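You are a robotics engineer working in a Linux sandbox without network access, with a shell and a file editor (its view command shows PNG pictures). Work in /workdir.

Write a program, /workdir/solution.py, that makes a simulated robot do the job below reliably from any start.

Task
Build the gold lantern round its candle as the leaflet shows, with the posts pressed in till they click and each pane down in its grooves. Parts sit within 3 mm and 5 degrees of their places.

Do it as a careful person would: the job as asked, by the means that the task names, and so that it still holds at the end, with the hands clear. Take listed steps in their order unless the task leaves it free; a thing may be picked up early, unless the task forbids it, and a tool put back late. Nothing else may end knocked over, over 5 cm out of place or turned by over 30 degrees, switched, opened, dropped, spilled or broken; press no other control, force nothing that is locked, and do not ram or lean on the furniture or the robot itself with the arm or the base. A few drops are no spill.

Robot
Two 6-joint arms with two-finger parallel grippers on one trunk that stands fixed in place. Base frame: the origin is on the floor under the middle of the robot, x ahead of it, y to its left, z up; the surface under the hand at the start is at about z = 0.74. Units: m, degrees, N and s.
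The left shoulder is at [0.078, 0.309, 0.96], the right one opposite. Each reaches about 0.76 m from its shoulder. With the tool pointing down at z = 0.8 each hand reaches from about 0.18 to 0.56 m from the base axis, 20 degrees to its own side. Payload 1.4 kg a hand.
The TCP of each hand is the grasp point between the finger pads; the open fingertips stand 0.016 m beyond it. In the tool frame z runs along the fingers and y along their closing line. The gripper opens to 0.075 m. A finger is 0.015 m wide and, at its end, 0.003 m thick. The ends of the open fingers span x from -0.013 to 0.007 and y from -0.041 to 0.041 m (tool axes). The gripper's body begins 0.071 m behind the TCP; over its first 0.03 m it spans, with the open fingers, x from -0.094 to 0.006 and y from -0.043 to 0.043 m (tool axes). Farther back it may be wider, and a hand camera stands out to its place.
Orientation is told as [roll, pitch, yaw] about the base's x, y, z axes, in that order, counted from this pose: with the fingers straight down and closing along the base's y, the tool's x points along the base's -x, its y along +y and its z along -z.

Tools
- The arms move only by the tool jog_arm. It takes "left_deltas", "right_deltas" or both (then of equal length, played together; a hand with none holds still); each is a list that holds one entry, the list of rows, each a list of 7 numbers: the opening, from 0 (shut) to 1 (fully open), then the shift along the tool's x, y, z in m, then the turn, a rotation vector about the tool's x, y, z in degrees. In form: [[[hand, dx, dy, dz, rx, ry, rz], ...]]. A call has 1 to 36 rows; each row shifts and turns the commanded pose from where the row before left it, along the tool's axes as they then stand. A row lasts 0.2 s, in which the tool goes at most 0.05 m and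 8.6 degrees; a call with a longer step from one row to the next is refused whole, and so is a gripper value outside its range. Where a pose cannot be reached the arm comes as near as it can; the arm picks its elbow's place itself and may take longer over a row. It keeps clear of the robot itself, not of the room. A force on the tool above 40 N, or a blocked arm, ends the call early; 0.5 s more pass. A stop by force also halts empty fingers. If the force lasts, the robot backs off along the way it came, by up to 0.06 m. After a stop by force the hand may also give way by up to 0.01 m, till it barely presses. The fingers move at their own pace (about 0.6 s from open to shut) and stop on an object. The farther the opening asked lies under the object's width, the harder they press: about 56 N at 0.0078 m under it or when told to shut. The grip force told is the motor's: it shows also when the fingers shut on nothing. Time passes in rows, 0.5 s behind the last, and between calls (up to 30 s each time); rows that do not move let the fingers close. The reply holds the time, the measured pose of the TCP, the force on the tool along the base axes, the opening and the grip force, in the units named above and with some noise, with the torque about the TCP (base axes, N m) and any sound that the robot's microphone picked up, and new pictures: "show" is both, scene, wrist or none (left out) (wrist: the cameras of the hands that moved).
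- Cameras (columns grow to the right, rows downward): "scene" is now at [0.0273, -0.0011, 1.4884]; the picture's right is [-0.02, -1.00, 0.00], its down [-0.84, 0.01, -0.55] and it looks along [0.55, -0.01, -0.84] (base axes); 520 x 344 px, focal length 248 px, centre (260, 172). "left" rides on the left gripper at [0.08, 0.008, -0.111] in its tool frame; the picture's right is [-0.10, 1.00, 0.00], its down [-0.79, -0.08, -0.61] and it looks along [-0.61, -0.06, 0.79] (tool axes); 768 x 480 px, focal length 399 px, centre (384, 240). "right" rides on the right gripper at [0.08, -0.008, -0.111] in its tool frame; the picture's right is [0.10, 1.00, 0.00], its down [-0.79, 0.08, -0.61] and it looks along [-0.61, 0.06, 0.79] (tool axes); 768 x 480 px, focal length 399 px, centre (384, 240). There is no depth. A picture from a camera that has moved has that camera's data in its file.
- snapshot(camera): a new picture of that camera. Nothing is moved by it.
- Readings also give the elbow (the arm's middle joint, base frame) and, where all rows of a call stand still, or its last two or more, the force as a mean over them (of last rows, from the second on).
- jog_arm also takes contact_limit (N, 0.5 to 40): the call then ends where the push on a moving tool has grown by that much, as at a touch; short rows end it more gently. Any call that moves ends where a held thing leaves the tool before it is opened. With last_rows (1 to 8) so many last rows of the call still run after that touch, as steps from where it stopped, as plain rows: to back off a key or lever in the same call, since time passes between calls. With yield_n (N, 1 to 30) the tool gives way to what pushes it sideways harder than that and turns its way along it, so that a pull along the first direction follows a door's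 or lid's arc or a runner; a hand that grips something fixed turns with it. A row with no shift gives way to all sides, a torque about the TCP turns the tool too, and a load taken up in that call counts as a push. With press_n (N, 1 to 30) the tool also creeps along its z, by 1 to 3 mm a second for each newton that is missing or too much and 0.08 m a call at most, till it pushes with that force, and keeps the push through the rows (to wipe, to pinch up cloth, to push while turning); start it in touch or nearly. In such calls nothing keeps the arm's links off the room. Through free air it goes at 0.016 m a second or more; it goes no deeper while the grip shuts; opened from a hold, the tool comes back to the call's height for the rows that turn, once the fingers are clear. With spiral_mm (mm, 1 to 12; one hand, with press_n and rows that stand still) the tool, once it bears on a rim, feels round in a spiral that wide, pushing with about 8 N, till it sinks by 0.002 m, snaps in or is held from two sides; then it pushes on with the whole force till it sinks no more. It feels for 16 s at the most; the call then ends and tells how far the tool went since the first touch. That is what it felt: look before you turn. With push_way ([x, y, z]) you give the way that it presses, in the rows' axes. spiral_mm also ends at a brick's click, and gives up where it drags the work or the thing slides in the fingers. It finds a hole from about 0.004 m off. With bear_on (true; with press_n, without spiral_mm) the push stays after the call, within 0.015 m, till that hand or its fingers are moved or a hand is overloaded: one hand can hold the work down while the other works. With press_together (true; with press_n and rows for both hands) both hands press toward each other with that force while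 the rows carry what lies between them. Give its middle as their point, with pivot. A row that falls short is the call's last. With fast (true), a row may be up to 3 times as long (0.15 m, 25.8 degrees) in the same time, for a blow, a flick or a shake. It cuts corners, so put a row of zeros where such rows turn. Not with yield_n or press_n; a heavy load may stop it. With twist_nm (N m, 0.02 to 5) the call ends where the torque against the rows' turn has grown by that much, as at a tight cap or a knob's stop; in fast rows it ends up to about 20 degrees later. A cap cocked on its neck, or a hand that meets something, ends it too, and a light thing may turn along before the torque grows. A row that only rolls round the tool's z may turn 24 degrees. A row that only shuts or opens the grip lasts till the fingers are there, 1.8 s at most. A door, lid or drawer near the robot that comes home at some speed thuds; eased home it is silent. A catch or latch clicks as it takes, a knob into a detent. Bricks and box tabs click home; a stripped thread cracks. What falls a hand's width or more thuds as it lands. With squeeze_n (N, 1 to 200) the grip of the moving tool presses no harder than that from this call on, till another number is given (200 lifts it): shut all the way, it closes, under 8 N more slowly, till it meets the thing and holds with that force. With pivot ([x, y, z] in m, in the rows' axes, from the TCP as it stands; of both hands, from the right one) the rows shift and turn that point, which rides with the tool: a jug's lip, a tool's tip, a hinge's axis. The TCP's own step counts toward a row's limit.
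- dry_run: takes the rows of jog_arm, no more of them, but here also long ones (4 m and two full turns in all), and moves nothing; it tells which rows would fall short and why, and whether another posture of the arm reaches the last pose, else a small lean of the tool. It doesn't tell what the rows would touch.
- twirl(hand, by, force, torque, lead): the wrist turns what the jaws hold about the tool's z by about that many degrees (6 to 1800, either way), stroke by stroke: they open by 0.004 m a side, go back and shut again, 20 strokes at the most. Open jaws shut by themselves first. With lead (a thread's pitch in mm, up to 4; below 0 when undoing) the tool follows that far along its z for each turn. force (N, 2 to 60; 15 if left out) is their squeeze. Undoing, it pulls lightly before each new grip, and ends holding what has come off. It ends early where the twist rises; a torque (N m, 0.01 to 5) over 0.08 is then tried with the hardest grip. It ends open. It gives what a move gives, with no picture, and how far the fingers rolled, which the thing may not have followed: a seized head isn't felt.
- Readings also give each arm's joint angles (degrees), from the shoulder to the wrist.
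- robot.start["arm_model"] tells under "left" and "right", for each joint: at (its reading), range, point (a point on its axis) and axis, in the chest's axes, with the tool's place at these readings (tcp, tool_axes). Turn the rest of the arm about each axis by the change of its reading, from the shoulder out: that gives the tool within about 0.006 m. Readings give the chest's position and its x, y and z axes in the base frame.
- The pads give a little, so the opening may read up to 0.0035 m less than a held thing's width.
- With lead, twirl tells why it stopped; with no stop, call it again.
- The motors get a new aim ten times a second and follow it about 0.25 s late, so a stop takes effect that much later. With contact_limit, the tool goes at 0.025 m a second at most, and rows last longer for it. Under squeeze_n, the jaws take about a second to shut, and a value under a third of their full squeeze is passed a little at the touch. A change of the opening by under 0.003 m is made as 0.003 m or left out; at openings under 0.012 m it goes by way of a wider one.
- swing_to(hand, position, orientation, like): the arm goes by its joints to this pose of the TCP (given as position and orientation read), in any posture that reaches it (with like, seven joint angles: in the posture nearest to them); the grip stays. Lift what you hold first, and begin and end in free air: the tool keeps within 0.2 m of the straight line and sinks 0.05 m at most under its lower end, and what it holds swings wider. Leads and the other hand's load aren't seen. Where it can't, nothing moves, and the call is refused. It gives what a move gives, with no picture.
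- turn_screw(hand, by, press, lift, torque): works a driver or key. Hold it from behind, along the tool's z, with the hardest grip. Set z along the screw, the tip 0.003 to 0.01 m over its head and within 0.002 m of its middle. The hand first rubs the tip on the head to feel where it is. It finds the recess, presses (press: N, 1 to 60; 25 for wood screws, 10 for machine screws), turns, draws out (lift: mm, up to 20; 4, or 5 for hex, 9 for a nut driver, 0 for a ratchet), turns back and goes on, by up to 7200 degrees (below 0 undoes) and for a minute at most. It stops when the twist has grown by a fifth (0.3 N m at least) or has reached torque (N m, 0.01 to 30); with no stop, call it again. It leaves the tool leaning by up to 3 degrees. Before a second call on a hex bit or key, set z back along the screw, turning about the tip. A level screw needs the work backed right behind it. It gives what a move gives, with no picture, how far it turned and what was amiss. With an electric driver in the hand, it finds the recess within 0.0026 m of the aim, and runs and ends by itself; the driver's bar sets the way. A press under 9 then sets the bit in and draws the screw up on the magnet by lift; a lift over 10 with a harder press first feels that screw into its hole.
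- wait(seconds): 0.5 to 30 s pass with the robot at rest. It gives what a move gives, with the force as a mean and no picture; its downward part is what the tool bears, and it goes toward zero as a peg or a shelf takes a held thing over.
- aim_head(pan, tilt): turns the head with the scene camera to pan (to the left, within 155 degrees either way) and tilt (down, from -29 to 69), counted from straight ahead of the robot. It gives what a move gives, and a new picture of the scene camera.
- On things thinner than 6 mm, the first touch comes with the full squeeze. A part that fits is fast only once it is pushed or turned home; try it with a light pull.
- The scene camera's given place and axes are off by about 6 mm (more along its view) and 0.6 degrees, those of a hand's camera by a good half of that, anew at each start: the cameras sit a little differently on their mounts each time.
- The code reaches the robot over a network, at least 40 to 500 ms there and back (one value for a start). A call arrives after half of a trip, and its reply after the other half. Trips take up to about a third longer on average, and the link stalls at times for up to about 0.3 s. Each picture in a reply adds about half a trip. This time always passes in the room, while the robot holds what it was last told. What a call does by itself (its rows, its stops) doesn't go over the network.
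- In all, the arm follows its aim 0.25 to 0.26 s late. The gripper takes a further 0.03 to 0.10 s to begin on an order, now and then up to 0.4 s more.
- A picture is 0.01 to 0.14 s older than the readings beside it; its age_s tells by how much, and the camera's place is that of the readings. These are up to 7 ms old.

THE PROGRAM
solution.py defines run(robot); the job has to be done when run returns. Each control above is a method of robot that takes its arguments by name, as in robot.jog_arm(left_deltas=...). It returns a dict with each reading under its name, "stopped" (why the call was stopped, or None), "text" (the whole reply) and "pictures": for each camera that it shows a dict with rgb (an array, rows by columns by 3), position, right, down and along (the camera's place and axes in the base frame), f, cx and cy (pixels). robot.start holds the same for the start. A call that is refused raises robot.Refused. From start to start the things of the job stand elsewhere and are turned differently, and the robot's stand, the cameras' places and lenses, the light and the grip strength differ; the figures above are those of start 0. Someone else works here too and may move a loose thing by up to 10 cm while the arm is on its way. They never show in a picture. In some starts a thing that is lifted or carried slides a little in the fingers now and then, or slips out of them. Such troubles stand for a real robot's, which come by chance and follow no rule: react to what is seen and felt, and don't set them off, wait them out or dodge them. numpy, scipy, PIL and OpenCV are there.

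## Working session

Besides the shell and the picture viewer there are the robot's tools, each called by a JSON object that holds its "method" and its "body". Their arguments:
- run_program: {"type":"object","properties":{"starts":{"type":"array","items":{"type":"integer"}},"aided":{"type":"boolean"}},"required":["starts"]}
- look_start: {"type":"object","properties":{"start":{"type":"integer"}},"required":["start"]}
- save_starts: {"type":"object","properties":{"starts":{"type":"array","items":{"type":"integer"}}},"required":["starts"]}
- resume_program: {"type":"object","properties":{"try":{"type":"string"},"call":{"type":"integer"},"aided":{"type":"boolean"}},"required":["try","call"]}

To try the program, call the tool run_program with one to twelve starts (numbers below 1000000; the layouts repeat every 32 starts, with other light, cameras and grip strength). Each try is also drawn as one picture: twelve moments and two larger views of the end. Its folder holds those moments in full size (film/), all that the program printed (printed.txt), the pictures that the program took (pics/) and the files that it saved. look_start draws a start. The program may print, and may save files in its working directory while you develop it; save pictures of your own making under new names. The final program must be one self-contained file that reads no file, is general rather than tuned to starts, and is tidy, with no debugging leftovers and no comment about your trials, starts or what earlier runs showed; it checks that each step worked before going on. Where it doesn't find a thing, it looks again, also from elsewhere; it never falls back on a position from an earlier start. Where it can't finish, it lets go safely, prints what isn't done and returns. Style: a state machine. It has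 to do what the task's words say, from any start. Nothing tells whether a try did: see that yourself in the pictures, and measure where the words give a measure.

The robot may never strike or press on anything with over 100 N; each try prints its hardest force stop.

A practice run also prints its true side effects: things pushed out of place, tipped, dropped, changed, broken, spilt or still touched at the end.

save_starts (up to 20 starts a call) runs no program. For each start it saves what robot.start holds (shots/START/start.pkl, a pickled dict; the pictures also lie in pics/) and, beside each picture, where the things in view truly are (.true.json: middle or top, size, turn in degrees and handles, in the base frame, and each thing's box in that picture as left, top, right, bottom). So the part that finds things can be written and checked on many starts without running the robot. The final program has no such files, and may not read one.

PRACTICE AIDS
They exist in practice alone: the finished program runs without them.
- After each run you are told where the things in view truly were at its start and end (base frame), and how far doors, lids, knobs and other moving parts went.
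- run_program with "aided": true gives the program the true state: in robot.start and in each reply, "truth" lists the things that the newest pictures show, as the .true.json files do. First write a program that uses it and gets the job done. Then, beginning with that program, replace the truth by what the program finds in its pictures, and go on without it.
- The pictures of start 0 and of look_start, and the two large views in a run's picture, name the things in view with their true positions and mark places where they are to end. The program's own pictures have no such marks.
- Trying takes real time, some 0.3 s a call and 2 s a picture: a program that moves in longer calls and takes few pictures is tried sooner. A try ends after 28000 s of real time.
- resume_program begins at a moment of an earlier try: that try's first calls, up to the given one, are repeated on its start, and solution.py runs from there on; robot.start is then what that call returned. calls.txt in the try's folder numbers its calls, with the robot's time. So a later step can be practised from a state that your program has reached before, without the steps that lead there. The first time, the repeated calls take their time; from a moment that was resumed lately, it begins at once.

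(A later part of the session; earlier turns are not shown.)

```bash
cd /workdir && cat src/56_skills.py src/58_hunt.py src/60_machine.py
```

```text
# --------------------------------------------------------------------------
# Taking things and setting them in
# --------------------------------------------------------------------------
def see(bench, wanted, *arms):
    """Look with these hands, and insist that each wanted thing, or what rides on it, shows where it should."""
    for _ in range(2):
        seen, missing = bench.look(*arms)
        lost = [thing for thing in wanted if bench.support(thing, seen, missing) < 1]
        if not lost:
            break
    for thing in wanted:
        thing.misses = thing.misses + 1 if thing in lost else 0
    if lost:
        raise Trouble(f"the {lost[0].kind} is not seen where it should be")


def grip(bench, arm, thing, hold):
    """Grip a thing with the tool at hold, given in the thing's frame."""
    def short_of(length):
        return thing.pose() @ hold @ shift(z=-length)

    handling = arm.handling = handling_of(thing)
    arm.asked_opening = handling.opening
    bench.park(bench.other(arm))
    for _ in range(3):
        bench.travel(arm, short_of(handling.back))
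        see(bench, [thing], arm)
        if distance(arm.pose(), short_of(handling.back)) < 0.015:
            break
    arm.settle(short_of(handling.back - 0.015), 0.003)
    arm.steer(short_of(0.006))
    see(bench, [thing], arm)
    arm.settle(short_of(0), 0.0014)
    arm.grip(0.0)
    if not arm.holds(handling.width):
        raise Trouble(f"the fingers missed the {thing.kind}")


def take(bench, arm, thing, hold):
    """Grip a thing and lift it. The fingers centre it and turn it square to them."""
    grip(bench, arm, thing, hold)
    hold = hold @ nudge(offset(inv(thing.pose() @ hold) @ arm.pose()) * [1, 0, 1, 0, 1, 0])
    arm.source = thing.parent, inv(thing.parent.pose()) @ thing.pose()
    arm.lifted = shift(z=lift_of(thing)) @ arm.pose()
    thing.parent.loosen(JOSTLED)
    thing.put(arm, inv(hold), SLACK[thing.kind] * 2 + [0, 0.2, 0, 0.3, 0, 0.5], hold @ PAD)
    arm.weight, arm.lead = sum(WEIGHTS[part.kind] for part in bench.family(arm)), np.eye(4)
    while arm.lifted[2, 3] - arm.point()[2] > 0.035:
        arm.steer(blend(arm.pose(), arm.lifted, 0.025 / (arm.lifted[2, 3] - arm.point()[2])))
    arm.settle(arm.lifted, 0.0025)
    see(bench, [thing], arm)


def drag_block(bench, arm, handle, hold, way):
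    """Slide a block over the table by one of the parts that stand in it."""
    block = handle.parent
    grip(bench, arm, handle, hold)
    start, first = arm.pose(), block.local
    try:
        for part in np.linspace(0, 1, int(norm(way) / 0.015) + 2)[1:]:
            arm.steer(pose(t=way * part) @ start)
        arm.settle(pose(t=way) @ start, 0.003)
    finally:
        block.local = shift(*(arm.point() - start[:3, 3])[:2]) @ first
        block.loosen(doubt(3, 0, 0, 3))
    arm.relax()
    arm.grip(arm.handling.opening)
    arm.steer(arm.pose() @ shift(z=-arm.handling.back), 0.012)
    see(bench, [block], arm)


def back_off(bench, arm):
    """Get a hand out of a tight place: upward with a load, else backward."""
    load = bench.load(arm)
    lengths = np.arange(0, 0.16 if load else 0.07, 0.01)
    tools = np.array([shift(z=k) @ arm.pose() if load else arm.pose() @ shift(z=-k) for k in lengths])
    q = arm.joints_for(tools)
    gaps = bench.obstacles(arm, other_arm=False).gaps(arm_balls(arm.frames(q), arm.opening, load))
    best = np.where(np.minimum.accumulate(joint_room(q)) > -2, np.minimum(gaps, 0.02), -1).argmax()
    for tool in tools[1:best + 1][::-2][::-1]:
        arm.steer(tool)


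class Carry:
    """A thing in a hand, bound for a pose on another thing or in the room.
    place is an upright frame there, and rest is how the thing is to sit in it."""

    def __init__(self, bench, thing, onto, goal):
        self.bench, self.thing, self.onto = bench, thing, onto
        self.arm, self.eyes, self.handling = thing.parent, [thing.parent], thing.parent.handling
        turn, self.cost = best_turn(bench, self.arm, thing, onto.pose() @ goal, self.handling)
        self.place = standing(*goal[:2, 3], yaw_of(goal), goal[2, 3])
        self.rest, self.landmarks = inv(self.place) @ goal @ turn, []

    def tool(self, away):
        """The tool's pose when the thing is this far away from its place."""
        return self.onto.pose() @ self.place @ away @ self.rest @ inv(self.thing.pose()) @ self.arm.pose()

    def away(self):
        return inv(self.onto.pose() @ self.place) @ self.thing.pose() @ inv(self.rest)

    def height(self):
        return self.away()[2, 3]

    def look(self, slid=0.0):
        """Look, allowing for a slide in the fingers by some mm."""
        self.thing.loosen(SLACK[self.thing.kind] * slid)
        see(self.bench, [self.thing] + self.landmarks, *self.eyes)

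    def arrive(self):
        self.bench.park(self.bench.other(self.arm))
        for _ in range(3):
            self.bench.travel(self.arm, *[self.tool(shift(z=self.handling.rise + extra)) for extra in (0.014, 0)])
            self.look(5)
            if norm(self.away()[:2, 3]) < 0.015:
                return
        raise Trouble(f"the {self.thing.kind} does not get over its place")

    def watch(self, points, across):
        """Bring the other hand to where it sees some points at the place, across a direction."""
        other, points = self.bench.other(self.arm), carry(self.onto.pose() @ self.place, points)
        tools = np.array([self.tool(shift(z=self.height() * part)) for part in (0.8, 1, 0.4, 0)])
        goals = best_views(self.bench, other, points.mean(0), points, across, (tools, self.bench.load(self.arm)))
        if goals:
            other.asked_opening = FULL_OPENING
            self.bench.travel(other, *goals)
            self.eyes, self.landmarks = [self.arm, other], [self.onto]
            self.look(5)

    def tries(self, failure):
        """Count off tries. After each that failed, stop pushing and trust less what was seen."""
        for count in range(4):
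            yield shift(*self.bench.random.normal(size=2) * 0.0003 * count)
            self.arm.relax()
            self.thing.loosen(SLACK[self.thing.kind] * 4 + 0.15)
            self.onto.loosen(JOSTLED * 2)
            for arm in self.eyes:
                self.bench.belief.loosen(arm.play, PLAY * 2)
        raise Trouble(failure)

    def steer(self, *aways):
        for away in aways:
            self.arm.steer(self.tool(away))

    def settle(self, away, tolerance):
        self.arm.settle(self.tool(away), tolerance, inv(self.arm.pose()) @ self.thing.pose())

    def touched(self):
        """Look again after a touch, which may have moved things a little."""
        self.onto.loosen(JOSTLED)
        self.bench.belief.loosen(self.arm.play, PLAY * 0.7)
        self.look(0.8)

    def let_go(self):
        away = self.away()
        if self.onto is ROOM:
            level = standing(*away[:2, 3], yaw_of(away), 0)
            self.thing.put(ROOM, self.place @ level @ self.rest, doubt(2.5, 0.1, 0.05, 1.5), inv(self.rest))
        else:
            self.thing.put(self.onto, self.place @ self.rest, doubt(0.7, 2, 0.7, 0.7))
        self.onto.loosen(JOSTLED)
        self.arm.weight = 0.0
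        self.arm.relax()
        self.arm.grip(self.handling.opening)
        self.arm.steer(self.arm.pose() @ shift(z=-self.handling.back), 0.012)
        self.look()

    def seated(self):
        x, y, z, *turn = offset(self.away())
        return norm([x, y, z]) < 2.6 and norm(turn[:2]) < 3


def lower_base(job):
    bench, arm, over = job.bench, job.arm, shift(z=job.handling.rise)
    path = np.array([blend(arm.pose(), job.tool(over), part) for part in np.linspace(0, 1, 25)])
    q, obstacles = arm.joints_for(path), bench.obstacles(arm)
    obstacles.floor = 0.0
    gaps = obstacles.gaps(arm_balls(arm.frames(q), arm.opening, bench.load(arm)))
    if joint_room(q).min() > 0 and gaps.min() > min(0.008, gaps[0] - 0.001):
        for tool in path[6::6]:
            arm.steer(tool, 0.012)
    else:
        job.arrive()
    job.look(3)
    job.steer(shift(z=0.004), np.eye(4), shift(z=-0.003))


def lower(job, depth):
    """Set a thing down into a recess of this depth."""
    job.landmarks = [job.onto] * (job.onto is not ROOM)
    job.arrive()
    for aside in job.tries(f"the {job.thing.kind} does not go down into its place"):
        job.steer(shift(z=depth + 0.007))
        job.look()
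        job.settle(aside @ shift(z=depth + 0.003), 0.0012)
        job.steer(*[aside @ shift(z=z) for z in np.linspace(depth - 0.003, -0.001, int(depth / 0.004) + 1)])
        job.touched()
        if job.height() < 0.003:
            return


def insert_post(job):
    """Tells whether it clicked. Held from the side, it is only stood in its socket."""
    arm, clicks = job.arm, job.arm.clicks
    job.arrive()
    job.watch(lattice((-0.011, 0.011), (-0.011, 0.011), (0.002, 0.015, 0.04)),
              heading(bearing(job.thing.point() - arm.camera.point())))
    for aside in job.tries("the post does not find its socket"):
        job.steer(shift(z=0.021))
        job.look()
        job.steer(shift(z=0.018))
        job.settle(aside @ shift(z=0.0155), 0.0009)
        job.steer(*[aside @ shift(z=z) for z in (0.012, 0.008, 0.004)])
        if job.height() < 0.009 or arm.clicks > clicks:
            break
    job.steer(shift(z=0.001))
    if not job.handling.push:
        return arm.clicks > clicks
    q = arm.joints()
    for force in range(8, 50, 4):
        if arm.clicks > clicks or arm.halted:
            break
        if len(job.eyes) > 1 and not arm.allowed(arm.aims_for(q, force)):
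            job.bench.park(job.eyes.pop())
        arm.send(arm.aims_for(q, force), 0.01)
    arm.send(arm.aims_for(q), 0.015)
    if arm.clicks == clicks:
        raise Trouble("the post did not click")
    return True


def slide_pane(job):
    """One corner goes into its groove first, and its post guides the other corner in."""
    def cocked(x, z, tilt=3.0):
        return pose(rot(Y * tilt), (x / 1000, 0, POST_HEIGHT + z / 1000))

    job.arrive()
    job.watch(lattice((-0.043, -0.035, 0.035, 0.043), [0], (0.11, 0.123, 0.135)),
              (job.onto.pose() @ job.place)[:3, 0])
    for aside in job.tries("the pane does not find its grooves"):
        job.steer(cocked(-1, 11))
        job.look()
        job.steer(cocked(-1, 7))
        job.settle(aside @ cocked(-1.2, 4.5), 0.0009)
        job.steer(*[aside @ cocked(*way) for way in ((-1.2, 1.5), (-1, -1), (0.6, -3), (1.2, -6), (1.2, -9, 2))])
        job.touched()
        if job.height() < POST_HEIGHT - 0.005:
            break
    job.steer(*[shift(z=z) for z in (0.105, 0.09, 0.07, 0.05, 0.03, 0.012, 0.003, -0.002)])
    job.touched()


def lower_roof(job):
    job.arrive()
    job.watch(lattice((-0.06, 0.06), (-0.06, 0.06), (-0.1, -0.05, -0.01, 0.02)),
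              heading(bearing(job.thing.point() - job.arm.camera.point())))
    for aside in job.tries("the roof does not go down over the posts"):
        job.steer(shift(z=0.018))
        job.look()
        job.steer(shift(z=0.014))
        job.settle(aside @ shift(z=0.0105), 0.0009)
        job.steer(*[aside @ shift(z=z) for z in (0.007, 0.003, -0.001)])
        job.touched()
        if job.height() < 0.0028:
            return
def hunt(bench, thing):
    raise Trouble(f"the {thing.kind} is not found")


# --------------------------------------------------------------------------
# The state machine. Each state is a method that returns the next one.
# --------------------------------------------------------------------------
TROUBLES_IN_A_ROW, TROUBLES_IN_ALL, REGRIPS = 10, 40, (4, 7)
DEPTHS = {"post block": 0.013, "pane block": 0.02}


class Builder:
    def __init__(self, robot):
        self.robot, self.bench = robot, Bench(robot)
        self.done, self.sited, self.drawn = [], False, None

    def run(self, state):
        troubles = 0
        while state:
            try:
                state = state()
            except (Trouble, self.robot.Refused) as trouble:
                print("Trouble:", trouble)
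                troubles, self.bench.troubles = troubles + 1, self.bench.troubles + 1
                hopeful = self.bench.troubles < TROUBLES_IN_A_ROW and troubles < TROUBLES_IN_ALL
                state = self.recover if hopeful else self.give_up

    def survey(self):
        """Find what is not where it is believed to be: first with the hands where they are, then with them aside."""
        bench, before = self.bench, self.bench.base.pose()
        for aside in (False, True)[bench.edge is None:]:
            for arm in bench.arms[:2 * aside]:
                bench.park(arm)
            view = bench.scene_view()
            bench.edge = bench.edge or table_edge(view)
            seen, missing = bench.judge([view]) if bench.placed() else ([], [])
            for thing in bench.things:
                support, loose = bench.support(thing, seen, missing), thing.parent is ROOM
                in_block = thing.parent in (bench.post_block, bench.pane_block)
                doubted = thing.misses > in_block or loose and support < 0
                if loose and thing.kind in PERIODS and (doubted or support < 1) and bench.search(thing, view):
                    continue
                if aside and doubted and thing not in self.done and thing.parent not in bench.arms:
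                    thing.lose()
        self.sited &= bool(distance(before, bench.base.pose()) < 0.025)
        for arm in bench.arms:
            bench.look(arm)
        return self.decide

    def decide(self):
        bench = self.bench
        if not all(thing.known for thing in bench.things):
            return self.find
        if not self.sited:
            return self.site_base
        for parts, state in (([bench.candle], self.set_candle), (bench.posts, self.set_post),
                             (bench.panes, self.set_pane), ([bench.roof], self.set_roof)):
            if any(part not in self.done for part in parts):
                return state
        return self.inspect

    def find(self):
        """Look for a lost thing from elsewhere."""
        thing = next(thing for thing in self.bench.things if not thing.known)
        hunt(self.bench, thing)
        return self.decide

    def site_base(self):
        bench, base = self.bench, self.bench.base
        cost, site = best_site(bench, bench.family(base))
        if bench.candle.parent is ROOM and base.parent is ROOM:
            if best_site(bench, [base, bench.candle])[0] < cost - 0.3:
                return self.set_candle
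        if base.parent is not ROOM or distance(site, base.pose()) > 0.001 and self.choose([base], ROOM, [site]):
            job = self.fetch([base], ROOM, [site])
            lower_base(job)
            job.let_go()
        self.sited = True
        return self.decide

    def set_candle(self):
        job = self.fetch([self.bench.candle], self.bench.base, [CANDLE_PLACE])
        lower(job, 0.009)
        return self.finish(job)

    def set_post(self):
        job = self.fetch_next(self.bench.posts, SOCKETS, self.bench.left)
        if insert_post(job):
            self.progress(job.thing)
        job.let_go()
        return self.decide

    def set_pane(self):
        job = self.fetch_next(self.bench.panes, GROOVES, self.bench.right)
        slide_pane(job)
        return self.finish(job)

    def set_roof(self):
        job = self.fetch([self.bench.roof], self.bench.base, [ROOF_PLACE])
        lower_roof(job)
        return self.finish(job)

    def inspect(self):
        bench = self.bench
        for arm in bench.arms:
            bench.park(arm)
        seen, missing = bench.judge([bench.scene_view()])
        if bench.roof in missing:
            self.done.remove(bench.roof)
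            raise Trouble("the roof is not seen on the lantern")
        print("The lantern is built.")

    def recover(self):
        """Stop pushing, let go of what is not being carried, and get clear."""
        bench = self.bench
        for arm in bench.arms:
            for thing in bench.family(arm)[:1]:
                if arm.holds(arm.handling.width):
                    thing.loosen(SLACK[thing.kind] * 6 * thing.misses)
                else:
                    print(f"The {thing.kind} has slipped out of the fingers.")
                    thing.lose()
                    arm.weight = 0.0
            arm.relax()
            if not bench.family(arm) and arm.asked_opening == 0:
                arm.grip(arm.opening + 0.02)
            back_off(bench, arm)
        return self.survey

    def give_up(self):
        """Put back what is in the hands, take them aside, and tell what is not done."""
        bench = self.bench
        for arm in bench.arms:
            for step in (self.put_back, self.release, bench.park):
                try:
                    step(arm)
                except (Trouble, self.robot.Refused) as trouble:
                    print("Trouble:", trouble)
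        left = [part.kind for part in (bench.candle, *bench.posts, *bench.panes, bench.roof) if part not in self.done]
        print("Not done:", ", ".join(f"{kind} ({left.count(kind)})" for kind in dict.fromkeys(left)) or "the last check")

    def put_back(self, arm):
        for thing in self.bench.family(arm)[:1]:
            job = Carry(self.bench, thing, *arm.source)
            lower(job, DEPTHS.get(getattr(job.onto, "kind", None), 0.0))
            job.let_go()

    def release(self, arm):
        """Lower what is still held onto whatever is under it, and open the fingers."""
        load = self.bench.load(arm)
        if load:
            tools = np.array([shift(z=-k) @ arm.pose() for k in np.arange(0, 0.3, 0.004)])
            gaps = self.bench.obstacles(arm).gaps(arm_balls(arm.frames(arm.joints_for(tools)), arm.opening, load))
            arm.move(tools[np.argmax(gaps < 0.002)])
            arm.weight = 0.0
            self.bench.family(arm)[0].lose()
        if arm.asked_opening == 0:
            arm.grip(arm.opening + 0.02)
            back_off(self.bench, arm)

    def progress(self, part):
        self.done.append(part)
        self.bench.troubles = 0

    def finish(self, job):
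        job.let_go()
        if not job.seated():
            raise Trouble(f"the {job.thing.kind} does not sit in its place")
        self.progress(job.thing)
        return self.decide

    def choose(self, things, onto, places):
        """The easiest of these things to take to the first of these places that any can be taken to:
        (arm, thing, tool pose in its frame, place), or None."""
        arms = [arm for arm in self.bench.arms if not self.bench.family(arm)]
        for place in places if arms else ():
            options = [(*best_grip(self.bench, thing, onto.pose() @ place, arms), thing) for thing in things]
            cost, arm, hold, thing = min(options, key=lambda option: option[0])
            if cost < np.inf:
                return arm, thing, hold, place
        return None

    def fetch(self, things, onto, places):
        """Have one of these things in a hand, so held that it can be set in at one of these places."""
        bench, thing = self.bench, things[0]
        if thing.parent in bench.arms and bench.troubles in REGRIPS:
            self.put_back(thing.parent)
        if thing.parent not in bench.arms:
            choice = self.choose(things, onto, places)
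            if not choice and handling_of(thing) in FALLEN.values():
                self.turn_round(thing, [onto.pose() @ place for place in places])
                choice = self.choose(things, onto, places)
            if not choice:
                raise Trouble(f"no hand can take a {thing.kind} to its place")
            arm, thing, hold, place = choice
            take(bench, arm, thing, hold)
            places = [place] + places
        for place in places:
            job = Carry(bench, thing, onto, place)
            if job.cost < np.inf:
                return job
        self.put_back(thing.parent)
        raise Trouble(f"the {thing.kind} cannot be set in as it was held")

    def turn_round(self, thing, goals):
        """Lay a fallen thing down where it is easier to take."""
        cost, arm, hold, rest = best_rest(self.bench, thing, goals, self.bench.arms)
        if cost < np.inf:
            take(self.bench, arm, thing, hold)
            job = Carry(self.bench, thing, ROOM, rest)
            lower(job, 0.0)
            job.let_go()

    def fetch_next(self, parts, places, arm):
        """Fetch the next post or pane: one that has strayed, else one from its block. The far places come first."""
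        bench, base = self.bench, self.bench.base
        filled = [part.local[:3, 3] for part in parts if part.parent is base]
        places = [place for place in places if all(norm(place[:3, 3] - spot) > 0.01 for spot in filled)]
        places.sort(key=lambda place: bench.whim() / 4 - norm((base.pose() @ place)[:2, 3] - arm_foot(arm.side)[:2]))
        parts = [part for part in parts if part not in self.done]
        for part in parts:
            if part.parent is base:
                return self.fetch([part], base, [part.local] + places)
            if part.parent in (ROOM, *bench.arms):
                return self.fetch([part], base, places)
        return self.fetch(self.bring_in_reach(parts, base.pose() @ places[0], arm), base, places)

    def bring_in_reach(self, parts, goal, arm):
        """Draw a block nearer if some of its parts are hard to take, and put it back
        for the last part. Gives the parts that may be taken now."""
        bench, block = self.bench, parts[0].parent
        if not self.drawn and len(parts) > 1:
            worst = max(best_grip(bench, part, goal, bench.arms)[0] for part in parts)
            cost, handle, hold, way = best_draw(bench, arm, parts, goal) if worst > 1.6 + bench.troubles else [np.inf] * 4
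            if cost < worst:
                self.drawn = handle, hold, block.point()
                drag_block(bench, arm, handle, hold, way)
        if self.drawn:
            handle, hold, home = self.drawn
            if parts != [handle]:
                return [part for part in parts if part is not handle]
            way = (home - block.point()) * [1, 1, 0]
            if norm(way) > LEEWAY + 0.008:
                drag_block(bench, arm, handle, hold, way - unit(way) * LEEWAY)
            self.drawn = None
        return parts


def run(robot):
    builder = Builder(robot)
    builder.run(builder.survey)
```

```bash
cd /workdir && cat dev/tail.py dev/mk.sh dev/ed.py dev/lg.sh dev/v.py dev/rj.py dev/load.py
```

```text
# ======================= development harness =======================
import pickle,time,os,sys
np.set_printoptions(precision=2,suppress=True,linewidth=170)
LOGF=open('log.txt','w',buffering=1)
def log(*a): print(*a,file=LOGF)
class Tap:
    def __init__(s,r): s.r=r;s.start=r.start;s.Refused=r.Refused;s.n=0;s.truth=None;s.last=None
    def __getattr__(s,name):
        f=getattr(s.r,name)
        def call(**k):
            rep=f(**k);s.n+=1;s.last=rep
            if 'truth' in rep: s.truth=rep['truth']
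            if name in('snapshot','aim_head'): s.pics.append((len(s.pics),k.get('camera','scene')))
            elif name=='dry_run':
                if 'short' in rep['text']: log('%4d'%s.n,'t DRY',rep['text'][:200])
            elif name in('jog_arm','wait'):
                side='left' if 'left_deltas' in k else 'right';rows=np.array(k.get(side+'_deltas',[[[0]*7]])[0])
                extra=[x for x in rep['text'].split('\n') if not x.startswith(('left_','right_','chest','head','t:','right joints','left joints','The pict'))]
                log('%4d'%s.n,'t%.1f'%rep['t'],side[0],len(rows),'rows sum',np.round(rows[:,1:4].sum(0)*1000,1),'at',np.round(np.array(rep[side+'_position'])*1000,1),'F',rep[side+'_ft_force'],'op',rep[side+'_opening'],rep['stopped'] or '',extra or '',{a:b for a,b in k.items() if 'deltas' not in a} or '')
            return rep
        return call
    pics=[]
def nodes_of(B): return B.things+B.arms+[a.camera for a in B.arms]+[B.head]
def dump_state(B):
    N=nodes_of(B)
    return dict(edge=B.edge,b=B.belief.save(),n=[(None if n.parent is ROOM else N.index(n.parent),n.local,n.pivot,getattr(n,'known',None)) for n in N],sig=[(t.sigma,t.misses) for t in B.things],troubles=B.troubles,
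      held=[([(tab,k) for tab in('HANDLING','FALLEN') for k,h in globals()[tab].items() if h is a.handling],a.source and (None if a.source[0] is ROOM else N.index(a.source[0]),a.source[1])) for a in B.arms],
      arms=[{k:getattr(a,k) for k in('read','aim','lead','opening','asked_opening','told_mount','weight','lifted')} for a in B.arms])
def load_state(B,d):
    N=nodes_of(B);B.belief.restore(d['b']);B.edge=d.get('edge',.19)
    for n,(p,l,pv,kn) in zip(N,d['n']):
        n.parent=ROOM if p is None else N[p];n.local=l;n.pivot=pv if pv.ndim==2 else pose(t=pv)
        if kn is not None: n.known=kn
    for a,v in zip(B.arms,d['arms']): a.__dict__.update(v)
    for t,v in zip(B.things,d.get('sig',())): t.sigma,t.misses=v
    B.troubles=d.get('troubles',0)
    for a,(h,so) in zip(B.arms,d.get('held',())): a.handling=globals()[h[0][0]][h[0][1]] if h else None;a.source=so and (ROOM if so[0] is None else N[so[0]],so[1])
def label(B,t): return t.kind.replace(' block','B')+(str((B.posts+B.panes).index(t)%4) if t in B.posts+B.panes else '')
_judge=Bench.judge;_fit=Bench.fit
def fit_(B,views,things=None):
    B.last_fit=_fit(B,views,things);return B.last_fit
def judge_(B,views):
    t=time.process_time();before=dump_state(B);old={th:th.pose() for th in B.placed()}
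    seen,missing=_judge(B,views);f=B.last_fit;R=B.robot
    pics=R.pics[-len(views):]
    for th in old:
        d=offset(inv(old[th])@th.pose()) if th.parent is ROOM else offset(inv(th.relative(before['b'][0][th.slots]))@th.relative(B.belief.x[th.slots]))
        if th.kind=='candle': d[5]=0
        if norm(d[:3])>2.5 or norm(d[3:])>2.5: log('     SHIFT',label(B,th),'in hand' if th.parent in B.arms else '',d)
    pickle.dump(dict(before=before,after=dump_state(B),pics=pics),open('look_%03d.pkl'%R.n,'wb'))
    log('%4d'%R.n,'LOOK',' '.join(c[0] for _,c in pics),' '.join('%s:%d/%.2f'%(label(B,th),f.count(th),f.share(th)) for th in f.met if f.count(th)),'MISSING' if missing else '',[label(B,m) for m in missing] or '','%.1fs'%(time.process_time()-t))
    return seen,missing
Bench.judge=judge_;Bench.fit=fit_
_settle=Arm.settle
def settle_(a,goal,tol,part=np.eye(4)):
    n=a.robot.n;_settle(a,goal,tol,part)
    log('     settle',a.robot.n-n,'calls, left',offset(inv(goal@part)@a.pose()@part))
Arm.settle=settle_
_miss=miss
def miss(A,B):
    if sys._getframe(1).f_code.co_name=='align': log('     align',offset(inv(B)@A))
    return _miss(A,B)

_steer=Arm.steer
def steer_(a,goal,step=.008):
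    _steer(a,goal,step);held=[t for t in BENCH[0].things if t.parent is a];part=inv(a.pose())@held[0].pose() if held else np.eye(4)
    G=goal@part;N=a.pose()@part
    log('       miss',(N[:3,3]-G[:3,3])*1000,rotvec(N[:3,:3]@G[:3,:3].T),'lead',((a.lead@a.read)[:3,3]-a.read[:3,3])*1000)
Arm.steer=steer_
BENCH=[]
_binit=Bench.__init__
def binit(B,robot): BENCH[:]=[B];_binit(B,robot)
Bench.__init__=binit


_let=Carry.let_go
def let_(j):
    a=offset(j.away());_let(j);log('   LEFT',label(j.bench,j.thing),j.arm.side,a,offset(j.away()))
Carry.let_go=let_
RESUME=None
def swap(v,f):
    if isinstance(v,(list,tuple,set)): return type(v)(swap(x,f) for x in v)
    if isinstance(v,dict): return {swap(k,f):swap(x,f) for k,x in v.items()}
    return f(v)
def plain(b): return swap({k:v for k,v in b.__dict__.items() if k not in('robot','bench')},lambda v:'#%d'%nodes_of(b.bench).index(v) if isinstance(v,Node) else v)
def unplain(b,d): return swap(d,lambda v:nodes_of(b.bench)[int(v[1:])] if isinstance(v,str) and v[:1]=='#' else v)
def wrap_state(name):
    f=getattr(Builder,name)
    def g(b):
        log('%4d'%b.robot.n,'t STATE',name)
        pickle.dump((dump_state(b.bench),plain(b),name),open('state_%03d.pkl'%b.robot.n,'wb'))
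        try: return f(b)
        except Exception as e:
            log('%4d'%b.robot.n,'t TROUBLE',repr(e));print(b.robot.n,name,end=' ');raise
    setattr(Builder,name,g)
for n_ in [n for n,f in Builder.__dict__.items() if callable(f) and n not in('__init__','run','decide') and f.__code__.co_argcount==1 and n.split('_')[0] in('survey','site','set','inspect','recover','draw','return','give','raise','right','find','regrip','mend')]: wrap_state(n_)
def run(robot):
    robot=Tap(robot);t0=time.time()
    if RESUME:
        st=robot.start;robot.start=pickle.load(open('/workdir/shots/0/start.pkl','rb'));b=Builder(robot);robot.start=st
        d,pl,name=pickle.load(open(RESUME,'rb'));load_state(b.bench,d);b.__dict__.update(unplain(b,pl));b.run(getattr(b,name))
    else:
        b=Builder(robot);b.run(b.survey)
    print('calls',robot.n,'pics',len(robot.pics),'real s',round(time.time()-t0),'cpu',round(time.process_time()))
#!/bin/bash
# mk.sh [extra files]: build solution.py with the harness
cd /workdir; cat src/*.py dev/tail.py "$@" > solution.py; python -c "import ast;ast.parse(open('solution.py').read())"
def sub(f,a,b):
    import glob
    f=glob.glob('/workdir/src/%s*'%f)[0] if f[:2].isdigit() else f
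    s=open(f).read();assert s.count(a)==1,(f,a,s.count(a));open(f,'w').write(s.replace(a,b))
def between(f,a,b,new):
    import glob
    f=glob.glob('/workdir/src/%s*'%f)[0] if f[:2].isdigit() else f
    s=open(f).read();assert s.count(a)==1,(f,a,s.count(a));i=s.index(a);j=s.index(b,i+1) if b else len(s);open(f,'w').write(s[:i]+new+s[j:])
#!/bin/bash
# lg.sh run_start from to [grep -v pattern]
r=${1%_*}; s=${1#*_}; s=${s#start}; [ "$r" = "$1" ] && s='*'
f=$(ls -d /workdir/runs/$(printf %03d $((10#$r)))_start$s/log.txt)
awk -v a=$2 -v b=$3 '{if ($0 ~ /^ *[0-9]+ (t|LOOK)/) n=$1; if (n>=a && n<=b) print}' $f | grep -Ev "${4:-xxxx}" | sed 's/  */ /g; s/rows sum//; s/\[ /[/g; s/ \]/]/g' | cut -c1-${5:-200}
from load import *
import _all
src=open(W+'dev/tail.py').read()
exec(src[src.index('def nodes_of'):src.index('_judge=')])
def rundir(r):
    a,_,b=str(r).partition('_');return sorted(glob.glob(W+'runs/%03d_start'%int(a)+(b or '*')))[0]
def picture(d,n,cam):
    f=sorted((f for f in glob.glob(d+'/pics/*.png') if not os.path.basename(f).startswith('000')),key=lambda f:int(os.path.basename(f).split('_')[0]))[n]
    assert cam in f,(f,cam)
    j=json.load(open(f[:-4]+'.json'));rgb=cv2.imread(f)[...,::-1].copy()
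    return dict(j,rgb=rgb)
_B=[]
def bench0():
    if not _B: _B.append(Bench(Fake(shot(0))))
    return _B[0]
def open_look(r,n,when='before'):
    d=rundir(r);L=pickle.load(open(f'{d}/look_{n:03d}.pkl','rb'));B=bench0();load_state(B,L[when])
    P=[picture(d,k,c) for k,c in L['pics']]
    V=[View(p,B.head,2.0) if c=='scene' else View(p,getattr(B,c).camera) for p,(k,c) in zip(P,L['pics'])]
    return B,V,P,L
def overlay(B,v,p,z=1,box=None,col=(0,255,0),im=None):
    if im is None:
        im=p['rgb'][...,::-1].copy()
        if box: im=im[box[1]:box[3],box[0]:box[2]]
        im=cv2.resize(im,None,fx=z,fy=z,interpolation=cv2.INTER_CUBIC)
    pts,_,num=visible_edges(v,B.placed(),B.screens())
    for u in v.pixels(carry(inv(v.camera.pose()),pts)):
        u=(u+.5-(box[:2] if box else 0))*z-.5
        cv2.circle(im,(int(u[0]*16),int(u[1]*16)),12 if z<2 else 18,col,-1,cv2.LINE_AA,4)
    return im
def around(B,v,point,half):
    u=v.pixels(carry(inv(v.camera.pose()),point));u=np.clip(u,half,v.size-half).astype(int)
    return (u[0]-half[0],u[1]-half[1],u[0]+half[0],u[1]+half[1])
if __name__=='__main__':
    # v.py run n[,n..] [thing[:dz] zoom]
    r=sys.argv[1];ims=[]
    for n in map(int,sys.argv[2].split(',')):
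        B,V,P,L=open_look(r,n,'after')
        for v,p in zip(V,P):
            box,z=None,1
            if len(sys.argv)>3:
                name,_,dz=sys.argv[3].partition(':');z=float(sys.argv[4]);th=[t for t in B.things if label(B,t)==name][0]
                box=around(B,v,carry(th.pose(),[0,0,float(dz or 0)/1000]),np.array([int(320/z),int(240/z)]))
            im=overlay(B,v,p,z,box)
            ims.append(im if v.camera is B.head else im[::-1,::-1])
    grid(ims,min(2,len(ims)),flip=False)
from v import *
def rejudge(r,n):
    B,V,P,L=open_look(r,n);old=B.roof.pose()
    fits=[];f0=Bench.fit
    def ff(B,v,t=None): fits.append(f0(B,v,t));return fits[-1]
    Bench.fit=ff;seen,missing=B.judge(V);Bench.fit=f0
    print(r,n,[' '.join('%s:%d/%.2f'%(label(B,th),f.count(th),f.share(th)) for th in f.met if f.count(th) and th.kind in('roof','base')) for f in fits],[label(B,m) for m in missing],offset(inv(old)@B.roof.pose()))
    return B,V,P
if __name__=='__main__':
    ims=[]
    for r,n in (('022_2',731),('022_12',502),('022_14',437),('022_9',499)):
        B,V,P=rejudge(r,n);ims.append(overlay(B,V[0],P[0]))
    grid(ims,2)
import glob,pickle,sys,os,time
W='/workdir/'
def source(upto=99): return ''.join(open(f).read() for f in sorted(glob.glob(W+'src/*.py')) if int(os.path.basename(f)[:2])<=upto)
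open(W+'dev/_all.py','w').write(source())
from _all import *
np.set_printoptions(precision=2,suppress=True,linewidth=170)
def grid(ims,cols,out='a',flip=True):
    ims=[i[::-1,::-1] if flip else i for i in ims]
    H=max(a.shape[0] for a in ims);Wd=max(a.shape[1] for a in ims)
    ims=[cv2.copyMakeBorder(np.ascontiguousarray(a),0,H-a.shape[0],0,Wd-a.shape[1],0) for a in ims]
    while len(ims)%cols: ims.append(ims[0]*0)
    cv2.imwrite(W+'view/%s.png'%out,np.vstack([np.hstack(ims[i:i+cols]) for i in range(0,len(ims),cols)]))
def rpy2R(o): return Rotation.from_euler('xyz',o,degrees=True).as_matrix()@np.diag([-1.,1,-1])
import json
NAMES={'lantern base':'base','lantern roof':'roof','lantern candle':'candle','lantern post':'post','trellis pane':'pane','post block':'post block','slotted block':'pane block'}
def truth_things(items):
    out=[]
    for t in items:
        if t['name'] in NAMES:
            k=NAMES[t['name']];z=t['foot_top_z'][0]+(.013 if k=='post' else 0)
            T=standing(*t['centre'][:2],t['yaw'],z)
            if not any(k==a and norm(T[:3,3]-b[:3,3])<.005 for a,b in out): out.append((k,T))
    return out
_LAY={}
def layout(start):
    s=start%32
    if s not in _LAY:
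        items=sum([json.load(open(f))['things'] for f in glob.glob(W+f'shots/{s}/pics/*.true.json')],[])
        _LAY[s]=truth_things(items)
    return _LAY[s]

def shot(s): return pickle.load(open(W+f'shots/{s}/start.pkl','rb'))
class Fake:
    def __init__(s,d): s.start=d
    def snapshot(s,camera): return s.start
def true_bench(s):
    B=Bench(Fake(shot(s)));L=layout(s);tr=dict(L)
    for k,blk,z in(('post','post block',0),('pane','pane block',0)):
        P=[T for kk,T in L if kk==k]
        if blk not in tr: tr[blk]=standing(*np.mean([T[:2,3] for T in P],0),yaw_of(P[0]),.74)
    for th in B.things[:5]: th.put(ROOM,tr[th.kind],np.zeros(6))
    B.edge=table_edge(View(shot(s)['pictures']['scene'],Node(Belief(),np.zeros(6),camera_pose(shot(s)['pictures']['scene']))))
    return B
```

```bash
cd /workdir && for d in runs/023_start*; do echo == $d; grep -a TROUBLE $d/log.txt | cut -c1-120 | head -12; done; dev/lg.sh 023_28 84 126 'DRY' 170
```

```text
== runs/023_start12
 465 t TROUBLE Trouble('the left arm did not get there: stopped in row 5 (left hand): the held thing left the tool; the 
 484 t TROUBLE Trouble('the left arm was halted: stopped in row 4 (left hand): the held thing left the tool; the command
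== runs/023_start14
  40 t TROUBLE Trouble('the candle is not seen where it should be')
 138 t TROUBLE Trouble('the post is not seen where it should be')
 148 t TROUBLE Trouble('the base is not found')
 219 t TROUBLE Trouble('the left arm did not get there: None')
 231 t TROUBLE Trouble('the left arm did not get there: None')
 242 t TROUBLE Trouble('the left arm did not get there: None')
 253 t TROUBLE Trouble('the left arm did not get there: None')
 294 t TROUBLE Trouble('the left arm did not get there: None')
 305 t TROUBLE Trouble('the left arm did not get there: None')
 316 t TROUBLE Trouble('the left arm did not get there: None')
 367 t TROUBLE Trouble('the post does not get over its place')
 385 t TROUBLE Trouble('the post does not get over its place')
== runs/023_start17
  83 t TROUBLE Trouble('the left arm was halted: out of reach')
 112 t TROUBLE Trouble('the left arm was halted: out of reach')
== runs/023_start2
  12 t TROUBLE Trouble('the base is not seen where it should be')
== runs/023_start21
== runs/023_start26
== runs/023_start28
 124 t TROUBLE Trouble('the post does not find its socket')
 389 t TROUBLE Trouble('the pane does not find its grooves')
 508 t TROUBLE Trouble('the pane does not find its grooves')
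== runs/023_start4
 320 t TROUBLE Trouble('the pane does not find its grooves')
== runs/023_start5
 279 t TROUBLE Trouble('the pane block is not seen where it should be')
 444 t TROUBLE Trouble('the right arm cannot reach there')
 456 t TROUBLE Trouble('the right arm has no free way')
 463 t TROUBLE Trouble('the right arm has no free way')
 469 t TROUBLE Trouble('the right arm has no free way')
 475 t TROUBLE Trouble('the right arm has no free way')
 481 t TROUBLE Trouble('the right arm has no free way')
 488 t TROUBLE Trouble('the right arm has no free way')
 494 t TROUBLE Trouble('the right arm has no free way')
 500 t TROUBLE Trouble('the right arm has no free way')
 506 t TROUBLE Trouble('the right arm has no free way')
== runs/023_start9
 525 t TROUBLE Trouble('the roof is not seen where it should be')
 84 t112.7 r 1  [1.4 -0.2 3.5] at [381. -140.9 872.9] F [-1.9, -1.2, 0.0] op 0.0175 
 miss [-0.91 1.16 0.33] [0.13 -0.06 0.13] lead [0.57 -0.72 -0.63]
 85 t113.5 r 1  [1.5 -0.6 2.3] at [381.8 -141.7 870.5] F [0.0, -0.6, -0.3] op 0.0175 
 miss [-0.29 0.38 0.44] [0.13 0.03 0.07] lead [0.67 -0.81 -0.84]
 settle 1 calls, left [-0.39 -0.27 0.44 -0.03 0.13 0.07]
 86 t114.3 r 1  [1.5 -0.2 3.4] at [383.2 -141.4 867.1] F [0.3, 0.7, -0.5] op 0.0175 
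 miss [1.25 0.7 0.56] [0.13 -0.06 0.03] lead [0.09 -1.07 -1.11]
 87 t115.1 r 1  [1.9 0.5 3.9] at [382.7 -140.5 866.7] F [-0.5, 0.0, 3.1] op 0.0175 
 miss [0.76 1.46 4.18] [0.04 -0.07 -0.08] lead [-0.23 -1.77 -3.2]
 88 t115.8 r 1  [3. 0.2 5.4] at [382.9 -140.8 866.4] F [-0.2, 0.5, 8.6] op 0.0175 
 miss [1.09 1.34 7.9] [0.14 -0.16 -0.12] lead [-0.64 -2.34 -7.12]
 89 t116.6 r 1  [-6.8 -0.9 -9.2] at [382.5 -139.8 867.4] F [-0.1, 0.6, -1.1] op 0.0175 
 90 t117.6 r 2  [-2.4 1. -8.8] at [379.1 -142.2 870.7] F [0.2, -0.3, -1.4] op 0.0175 
 miss [-4.2 -0.69 -4.77] [-0.25 0.74 -0.25] lead [1.51 0.13 2.33]
 92 LOOK r l base:425/0.92 roof:20/1.00 postB:183/0.90 paneB:102/0.99 candle:122/0.99 post0:12/1.00 post1:38/0.87 post2:167/0.86 post3:184/0.76 pane0:122/0.74 pane1:79/0.
 93 t119.0 r 1  [-0.6 -1.3 0.4] at [381.6 -140.9 873.] F [0.6, -0.2, -1.0] op 0.0175 
 miss [-0.21 0.47 0.15] [0.03 -0.07 0.14] lead [1.65 -0.07 2.28]
 94 t119.8 r 1  [1.3 -0.3 2.3] at [382.6 -140.8 872.1] F [0.1, -0.1, -0.8] op 0.0175 
 miss [1.01 0.69 1.8] [0.04 -0.26 0.17] lead [1.36 -0.37 1.41]
 95 t120.5 r 1  [0.7 0.3 0.7] at [381.7 -141. 870.4] F [-1.8, 0.2, -0.5] op 0.0175 
 miss [-0.34 0.53 0.13] [0.04 0.01 0.09] lead [1.53 -0.6 1.34]
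 settle 2 calls, left [-0.54 -0.31 0.13 -0.01 0.04 0.09]
 96 t121.3 r 1  [1.6 -0.2 3.2] at [383.7 -140.9 868.5] F [-1.6, 0.2, -0.3] op 0.0175 
 miss [1.93 0.68 1.77] [0.05 -0.17 0.01] lead [0.71 -0.9 0.48]
 97 t122.1 r 1  [2.2 0.7 4.4] at [383. -140.7 867.1] F [0.3, 0.0, 3.1] op 0.0175 
 miss [1.36 1.1 4.42] [0.16 -0.27 0.08] lead [0.25 -1.31 -1.7]
 98 t122.9 r 1  [2.8 0.3 5.6] at [383.6 -141.9 866.5] F [0.5, -0.7, 7.9] op 0.0175 
 miss [1.79 0.1 7.84] [0.26 -0.18 -0.28] lead [-0.48 -1.17 -5.58]
 99 t123.7 r 1  [-4.5 -1.1 -8.5] at [383. -141.8 867.2] F [-1.2, -0.4, 0.1] op 0.0175 
 100 t124.7 r 2  [-3.8 1.7 -8.2] at [380.3 -142.5 871.1] F [0.5, -0.4, -0.6] op 0.0175 
 miss [-2.97 -0.98 -4.49] [-0.03 0.72 -0.2] lead [0.91 0.45 2.21]
 102 LOOK r l base:428/0.95 roof:19/1.00 postB:183/0.87 paneB:103/0.99 candle:124/0.98 post0:12/1.00 post1:38/0.87 post2:170/0.90 post3:186/0.70 pane0:120/0.77 pane1:82/0
 103 t126.0 r 1  [-0.5 -0.4 0.5] at [382.2 -140.6 873.3] F [1.4, 0.0, -1.1] op 0.0175 
 miss [0.53 0.58 0.26] [-0.13 0. 0.1] lead [0.62 0.06 2.08]
 104 t126.8 r 1  [1.6 0.7 2.2] at [381.8 -141.6 871.5] F [1.2, 0.7, -0.8] op 0.0175 
 miss [0.61 0.03 1.01] [-0.02 0. 0.] lead [0.32 0.03 1.57]
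 settle 1 calls, left [0. 0.61 1.01 -0. -0.02 0.]
 105 t127.6 r 1  [1.6 0.2 3.7] at [381.2 -141.8 867.6] F [0.3, -0.2, 0.0] op 0.0175 
 miss [0.28 -0.08 0.67] [-0.01 -0.19 0.03] lead [0.37 0.07 1.25]
 106 t128.4 r 1  [1.7 -0.2 4.] at [381.2 -141.7 866.9] F [-0.5, 0.3, 2.6] op 0.0175 
 miss [0.4 0.08 4.01] [-0. -0.29 -0.] lead [0.41 0.03 -0.73]
 107 t129.1 r 1  [2.4 -0.2 5.5] at [380.8 -141.3 866.7] F [1.9, 0.2, 4.8] op 0.0175 
 miss [0.26 0.71 7.85] [0.11 -0.47 0.13] lead [0.66 -0.22 -4.6]
 108 t129.9 r 1  [-3.7 1. -7.7] at [380.1 -141.5 867.1] F [-0.7, 0.3, -1.4] op 0.0175 
 109 t130.9 r 2  [-3.1 -0.9 -8.6] at [380.4 -142.5 872.7] F [-0.1, -0.3, -1.3] op 0.0175 
 miss [-1.95 -1.08 -3.1] [-0.19 0.25 -0.06] lead [0.78 0.38 1.52]
 111 LOOK r l base:430/0.93 roof:18/1.00 postB:178/0.90 paneB:105/0.99 candle:125/0.96 post0:15/1.00 post1:38/0.84 post2:171/0.89 post3:185/0.75 pane0:118/0.74 pane1:81/0
 112 t132.3 r 1  [0.1 -0.7 1.8] at [380.8 -141.8 872.9] F [-0.6, 0.9, -1.2] op 0.0175 
 miss [-1.18 -0.44 0.34] [-0.04 0.11 0.03] lead [1.27 0.56 1.35]
 113 t133.1 r 1  [-0.6 -0.2 3.2] at [381.8 -140.2 872.3] F [-0.6, -1.3, 0.0] op 0.0175 
 miss [0.5 -0.28 2.26] [0.06 -0.07 0.05] lead [1.08 0.76 0.23]
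 114 t133.9 r 1  [0.3 0.1 1.1] at [383. -139.3 871.1] F [0.0, -0.1, 0.0] op 0.0175 
 miss [1.96 0.83 1.09] [0.17 -0.26 0.07] lead [0.32 0.5 -0.28]
 115 t134.7 r 1  [0.5 0.7 0.4] at [382.7 -139.1 870.1] F [-0.4, -1.2, -0.4] op 0.0175 
 miss [1.63 1.06 0.11] [0.18 -0.26 0.17] lead [-0.3 0.13 -0.3]
 116 t135.4 r 1  [0.4 0.6 -0.1] at [382.8 -140. 869.7] F [-0.6, -0.7, -1.7] op 0.0175 
 miss [1.58 0.18 -0.27] [0.19 -0.18 -0.39] lead [-0.91 0.16 -0.14]
 117 t136.2 r 1  [-0.1 0.6 -0.1] at [380.9 -140.1 868.9] F [0.1, -0.4, -0.9] op 0.0175 
 miss [-0.77 -0.06 -1.06] [0.09 0.09 -0.28] lead [-0.59 0.23 0.4]
 118 t137.0 r 1  [-0.2 -0.3 -0.5] at [380.2 -140. 869.7] F [2.3, -0.2, -0.5] op 0.0175 
 miss [-1.79 -0.42 -0.23] [-0.21 0.27 0.1] lead [0.08 0.28 0.48]
 119 t137.8 r 1  [-0. -0.7 -0.1] at [380.4 -140.2 869.5] F [0.0, 0.7, -1.3] op 0.0175 
 miss [-1.61 -0.6 -0.41] [-0.2 0.27 -0.01] lead [0.67 0.41 0.66]
 120 t138.6 r 1  [-0.2 -0.6 -0.1] at [381.5 -140.1 870.2] F [-0.3, 0.0, -0.8] op 0.0175 
 miss [-0.39 -0.48 0.31] [-0.2 0.17 -0.04] lead [0.72 0.48 0.49]
 settle 8 calls, left [0.45 -0.41 0.31 -0.18 -0.19 -0.04]
 121 t139.4 r 1  [1.4 -0.2 3.4] at [382.7 -140.2 867.7] F [1.9, 1.1, -1.1] op 0.0175 
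 miss [1.36 -0.05 1.33] [0.11 -0.19 -0.1] lead [0.21 0.6 -0.15]
 122 t140.2 r 1  [1.7 0.4 4.4] at [382.6 -140.3 866.9] F [1.1, 0.1, 2.0] op 0.0175 
 miss [1.25 -0.13 4.55] [0.11 -0.19 -0.1] lead [-0.25 0.75 -2.4]
 123 t140.9 r 1  [2.3 0.3 5.9] at [382.3 -139.9 866.6] F [0.5, -0.6, 7.0] op 0.0175 
 miss [0.93 0.29 8.26] [0.11 -0.19 0.] lead [-0.57 0.69 -6.51]
 124 t141.7 r 1  [-3.4 -0.7 -10.1] at [381.4 -139.6 867.2] F [-1.7, -1.2, -1.8] op 0.0175 
 124 t TROUBLE Trouble('the post does not find its socket')
 124 t STATE recover
 125 t142.5 l 1  [-0.9 0. -2.9] at [238.1 -103.7 924.7] F [-0.1, 0.1, 0.4] op 0.0749 
 126 t143.5 r 2  [-4.3 1.1 -9.7] at [379.6 -140.5 873.2] F [0.4, -0.1, -0.9] op 0.0175 
 miss [-2.72 -1.21 -3.98] [-0.2 0.54 0.02] lead [0.92 0.44 1.95]
```

```bash
cd /workdir && dev/lg.sh 023_28 60 190 'miss \[|rows| [lr] [0-9]+ ' 260 | head -50; cd dev; python v.py 023_28 102,111 post3:0 4
```

```text
 64 LOOK r roof:118/0.97 postB:84/1.00 post0:35/0.97 post1:34/0.91 post2:53/0.94 post3:111/0.92 0.1s
 settle 1 calls, left [-0.61 -1.57 -2.17 0.43 -0.32 -0.04]
 67 LOOK r roof:145/0.95 postB:84/1.00 post0:1/1.00 post1:27/0.93 post2:38/0.97 post3:102/0.92 0.1s
 settle 1 calls, left [-0.58 0.08 -0.87 -0.04 -0.05 0.11]
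 settle 2 calls, left [1.7 0.27 2.58 -0.18 0.4 0.08]
 SHIFT post3 in hand [2.62 0.79 0.48 0.48 -0.83 0.21]
 72 LOOK r roof:140/0.97 postB:53/1.00 post0:32/0.97 post1:27/0.96 post2:19/1.00 post3:100/0.90 0.1s
 75 LOOK r base:200/0.92 roof:8/0.88 postB:112/0.88 candle:59/0.98 post0:22/1.00 post1:30/0.73 post2:61/0.67 post3:107/0.63 0.1s
 76 t DRY left hand would fall short: row 19, 20 (row 19: the arm would meet the other arm; short by 0.013 m and 1.0 degrees; another posture of the arm reaches the last pose)
 80 LOOK r l base:409/0.92 roof:8/0.88 postB:196/0.90 paneB:99/1.00 candle:122/0.99 post0:21/1.00 post1:46/0.80 post2:181/0.85 post3:186/0.75 pane0:123/0.71 pane1:79/0.62 pane3:49/0.65 0.3s
 83 LOOK r l base:424/0.92 roof:19/0.95 postB:187/0.89 paneB:100/0.99 candle:127/0.98 post0:17/1.00 post1:43/0.81 post2:171/0.87 post3:183/0.72 pane0:123/0.74 pane1:79/0.68 pane3:48/0.62 0.2s
 settle 1 calls, left [-0.39 -0.27 0.44 -0.03 0.13 0.07]
 92 LOOK r l base:425/0.92 roof:20/1.00 postB:183/0.90 paneB:102/0.99 candle:122/0.99 post0:12/1.00 post1:38/0.87 post2:167/0.86 post3:184/0.76 pane0:122/0.74 pane1:79/0.72 pane3:48/0.67 0.3s
 settle 2 calls, left [-0.54 -0.31 0.13 -0.01 0.04 0.09]
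 102 LOOK r l base:428/0.95 roof:19/1.00 postB:183/0.87 paneB:103/0.99 candle:124/0.98 post0:12/1.00 post1:38/0.87 post2:170/0.90 post3:186/0.70 pane0:120/0.77 pane1:82/0.70 pane3:46/0.70 0.3s
 settle 1 calls, left [0. 0.61 1.01 -0. -0.02 0.]
 111 LOOK r l base:430/0.93 roof:18/1.00 postB:178/0.90 paneB:105/0.99 candle:125/0.96 post0:15/1.00 post1:38/0.84 post2:171/0.89 post3:185/0.75 pane0:118/0.74 pane1:81/0.67 pane3:47/0.66 0.3s
 settle 8 calls, left [0.45 -0.41 0.31 -0.18 -0.19 -0.04]
 124 t TROUBLE Trouble('the post does not find its socket')
 124 t STATE recover
 127 t STATE survey
 129 LOOK s base:12/0.83 postB:13/1.00 paneB:53/0.64 post0:36/0.78 post1:31/0.90 post2:22/0.68 pane2:18/0.78 pane3:35/0.77 0.1s
 130 t DRY left hand would fall short: row 3, 4 (row 3: the arm would meet the other arm; short by 0.012 m and 0.0 degrees; another posture of the arm reaches the last pose)
 136 LOOK s base:125/0.94 roof:68/1.00 postB:74/0.99 candle:15/1.00 post0:36/0.75 post1:34/0.88 post2:33/0.76 post3:17/0.65 pane2:8/0.12 pane3:5/1.00 0.1s
 137 LOOK l roof:13/0.92 postB:89/1.00 post0:113/0.88 post1:127/0.91 post2:70/0.97 0.1s
 138 LOOK r roof:122/0.96 postB:52/1.00 post0:29/0.97 post1:31/0.97 post3:107/0.93 0.1s
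 138 t STATE set_post
 141 LOOK r base:207/0.93 roof:11/1.00 postB:112/0.95 candle:62/0.98 post0:20/1.00 post1:26/0.85 post2:58/0.74 post3:106/0.62 0.1s
 142 t DRY left hand would fall short: row 19, 20 (row 19: the arm would meet the other arm; short by 0.01 m and 1.0 degrees; another posture of the arm reaches the last pose)
 143 t DRY left hand would fall short: row 22 (row 22: the arm would meet the other arm; short by 0.005 m and 0.0 degrees; another posture of the arm reaches the last pose)
 147 LOOK r l base:426/0.94 roof:17/1.00 postB:199/0.96 paneB:99/0.98 candle:123/0.98 post0:21/1.00 post1:59/0.90 post2:186/0.88 post3:185/0.75 pane0:120/0.78 pane1:72/0.67 pane3:53/0.74 0.2s
 150 LOOK r l base:437/0.92 roof:19/1.00 postB:183/0.95 paneB:99/0.99 candle:126/0.98 post0:16/1.00 post1:54/0.87 post2:175/0.89 post3:181/0.73 pane0:119/0.76 pane1:71/0.66 pane3:52/0.71 0.2s
 settle 6 calls, left [-0.43 0.72 -0.46 0.14 0.08 -0.04]
 177 LOOK r l base:434/0.94 roof:68/1.00 postB:166/0.81 paneB:101/0.99 candle:123/0.97 post1:29/0.93 post2:134/0.96 post3:227/0.77 pane0:108/0.81 pane1:69/0.67 pane3:52/0.69 0.2s
 LEFT post3 right [2.2 1.45 0.02 0.31 -0.3 -0.03] [0.1 0.16 0.46 -0.16 -0.06 0.17]
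 177 t STATE set_post
 182 LOOK l base:42/0.60 postB:38/1.00 paneB:69/0.99 post0:125/0.92 post1:133/0.98 post2:102/0.97 post3:7/1.00 pane0:86/0.92 pane1:65/0.94 0.1s
 settle 1 calls, left [-0.23 -0.68 -2.48 0.06 -0.32 0.03]
 185 LOOK l base:38/1.00 postB:52/1.00 paneB:55/0.98 post0:98/0.97 post1:131/0.96 post2:104/0.97 pane0:86/0.95 pane1:12/0.92 0.1s
 settle 1 calls, left [0.66 0.1 -0.7 -0.03 -0.02 -0.13]
 settle 1 calls, left [2.12 0.32 1.29 0.02 0.2 0.07]
 189 LOOK l base:33/0.97 postB:39/1.00 paneB:57/0.96 post0:113/0.96 post1:136/0.98 post2:94/0.95 pane0:87/0.98 pane1:15/0.93 0.1s
```

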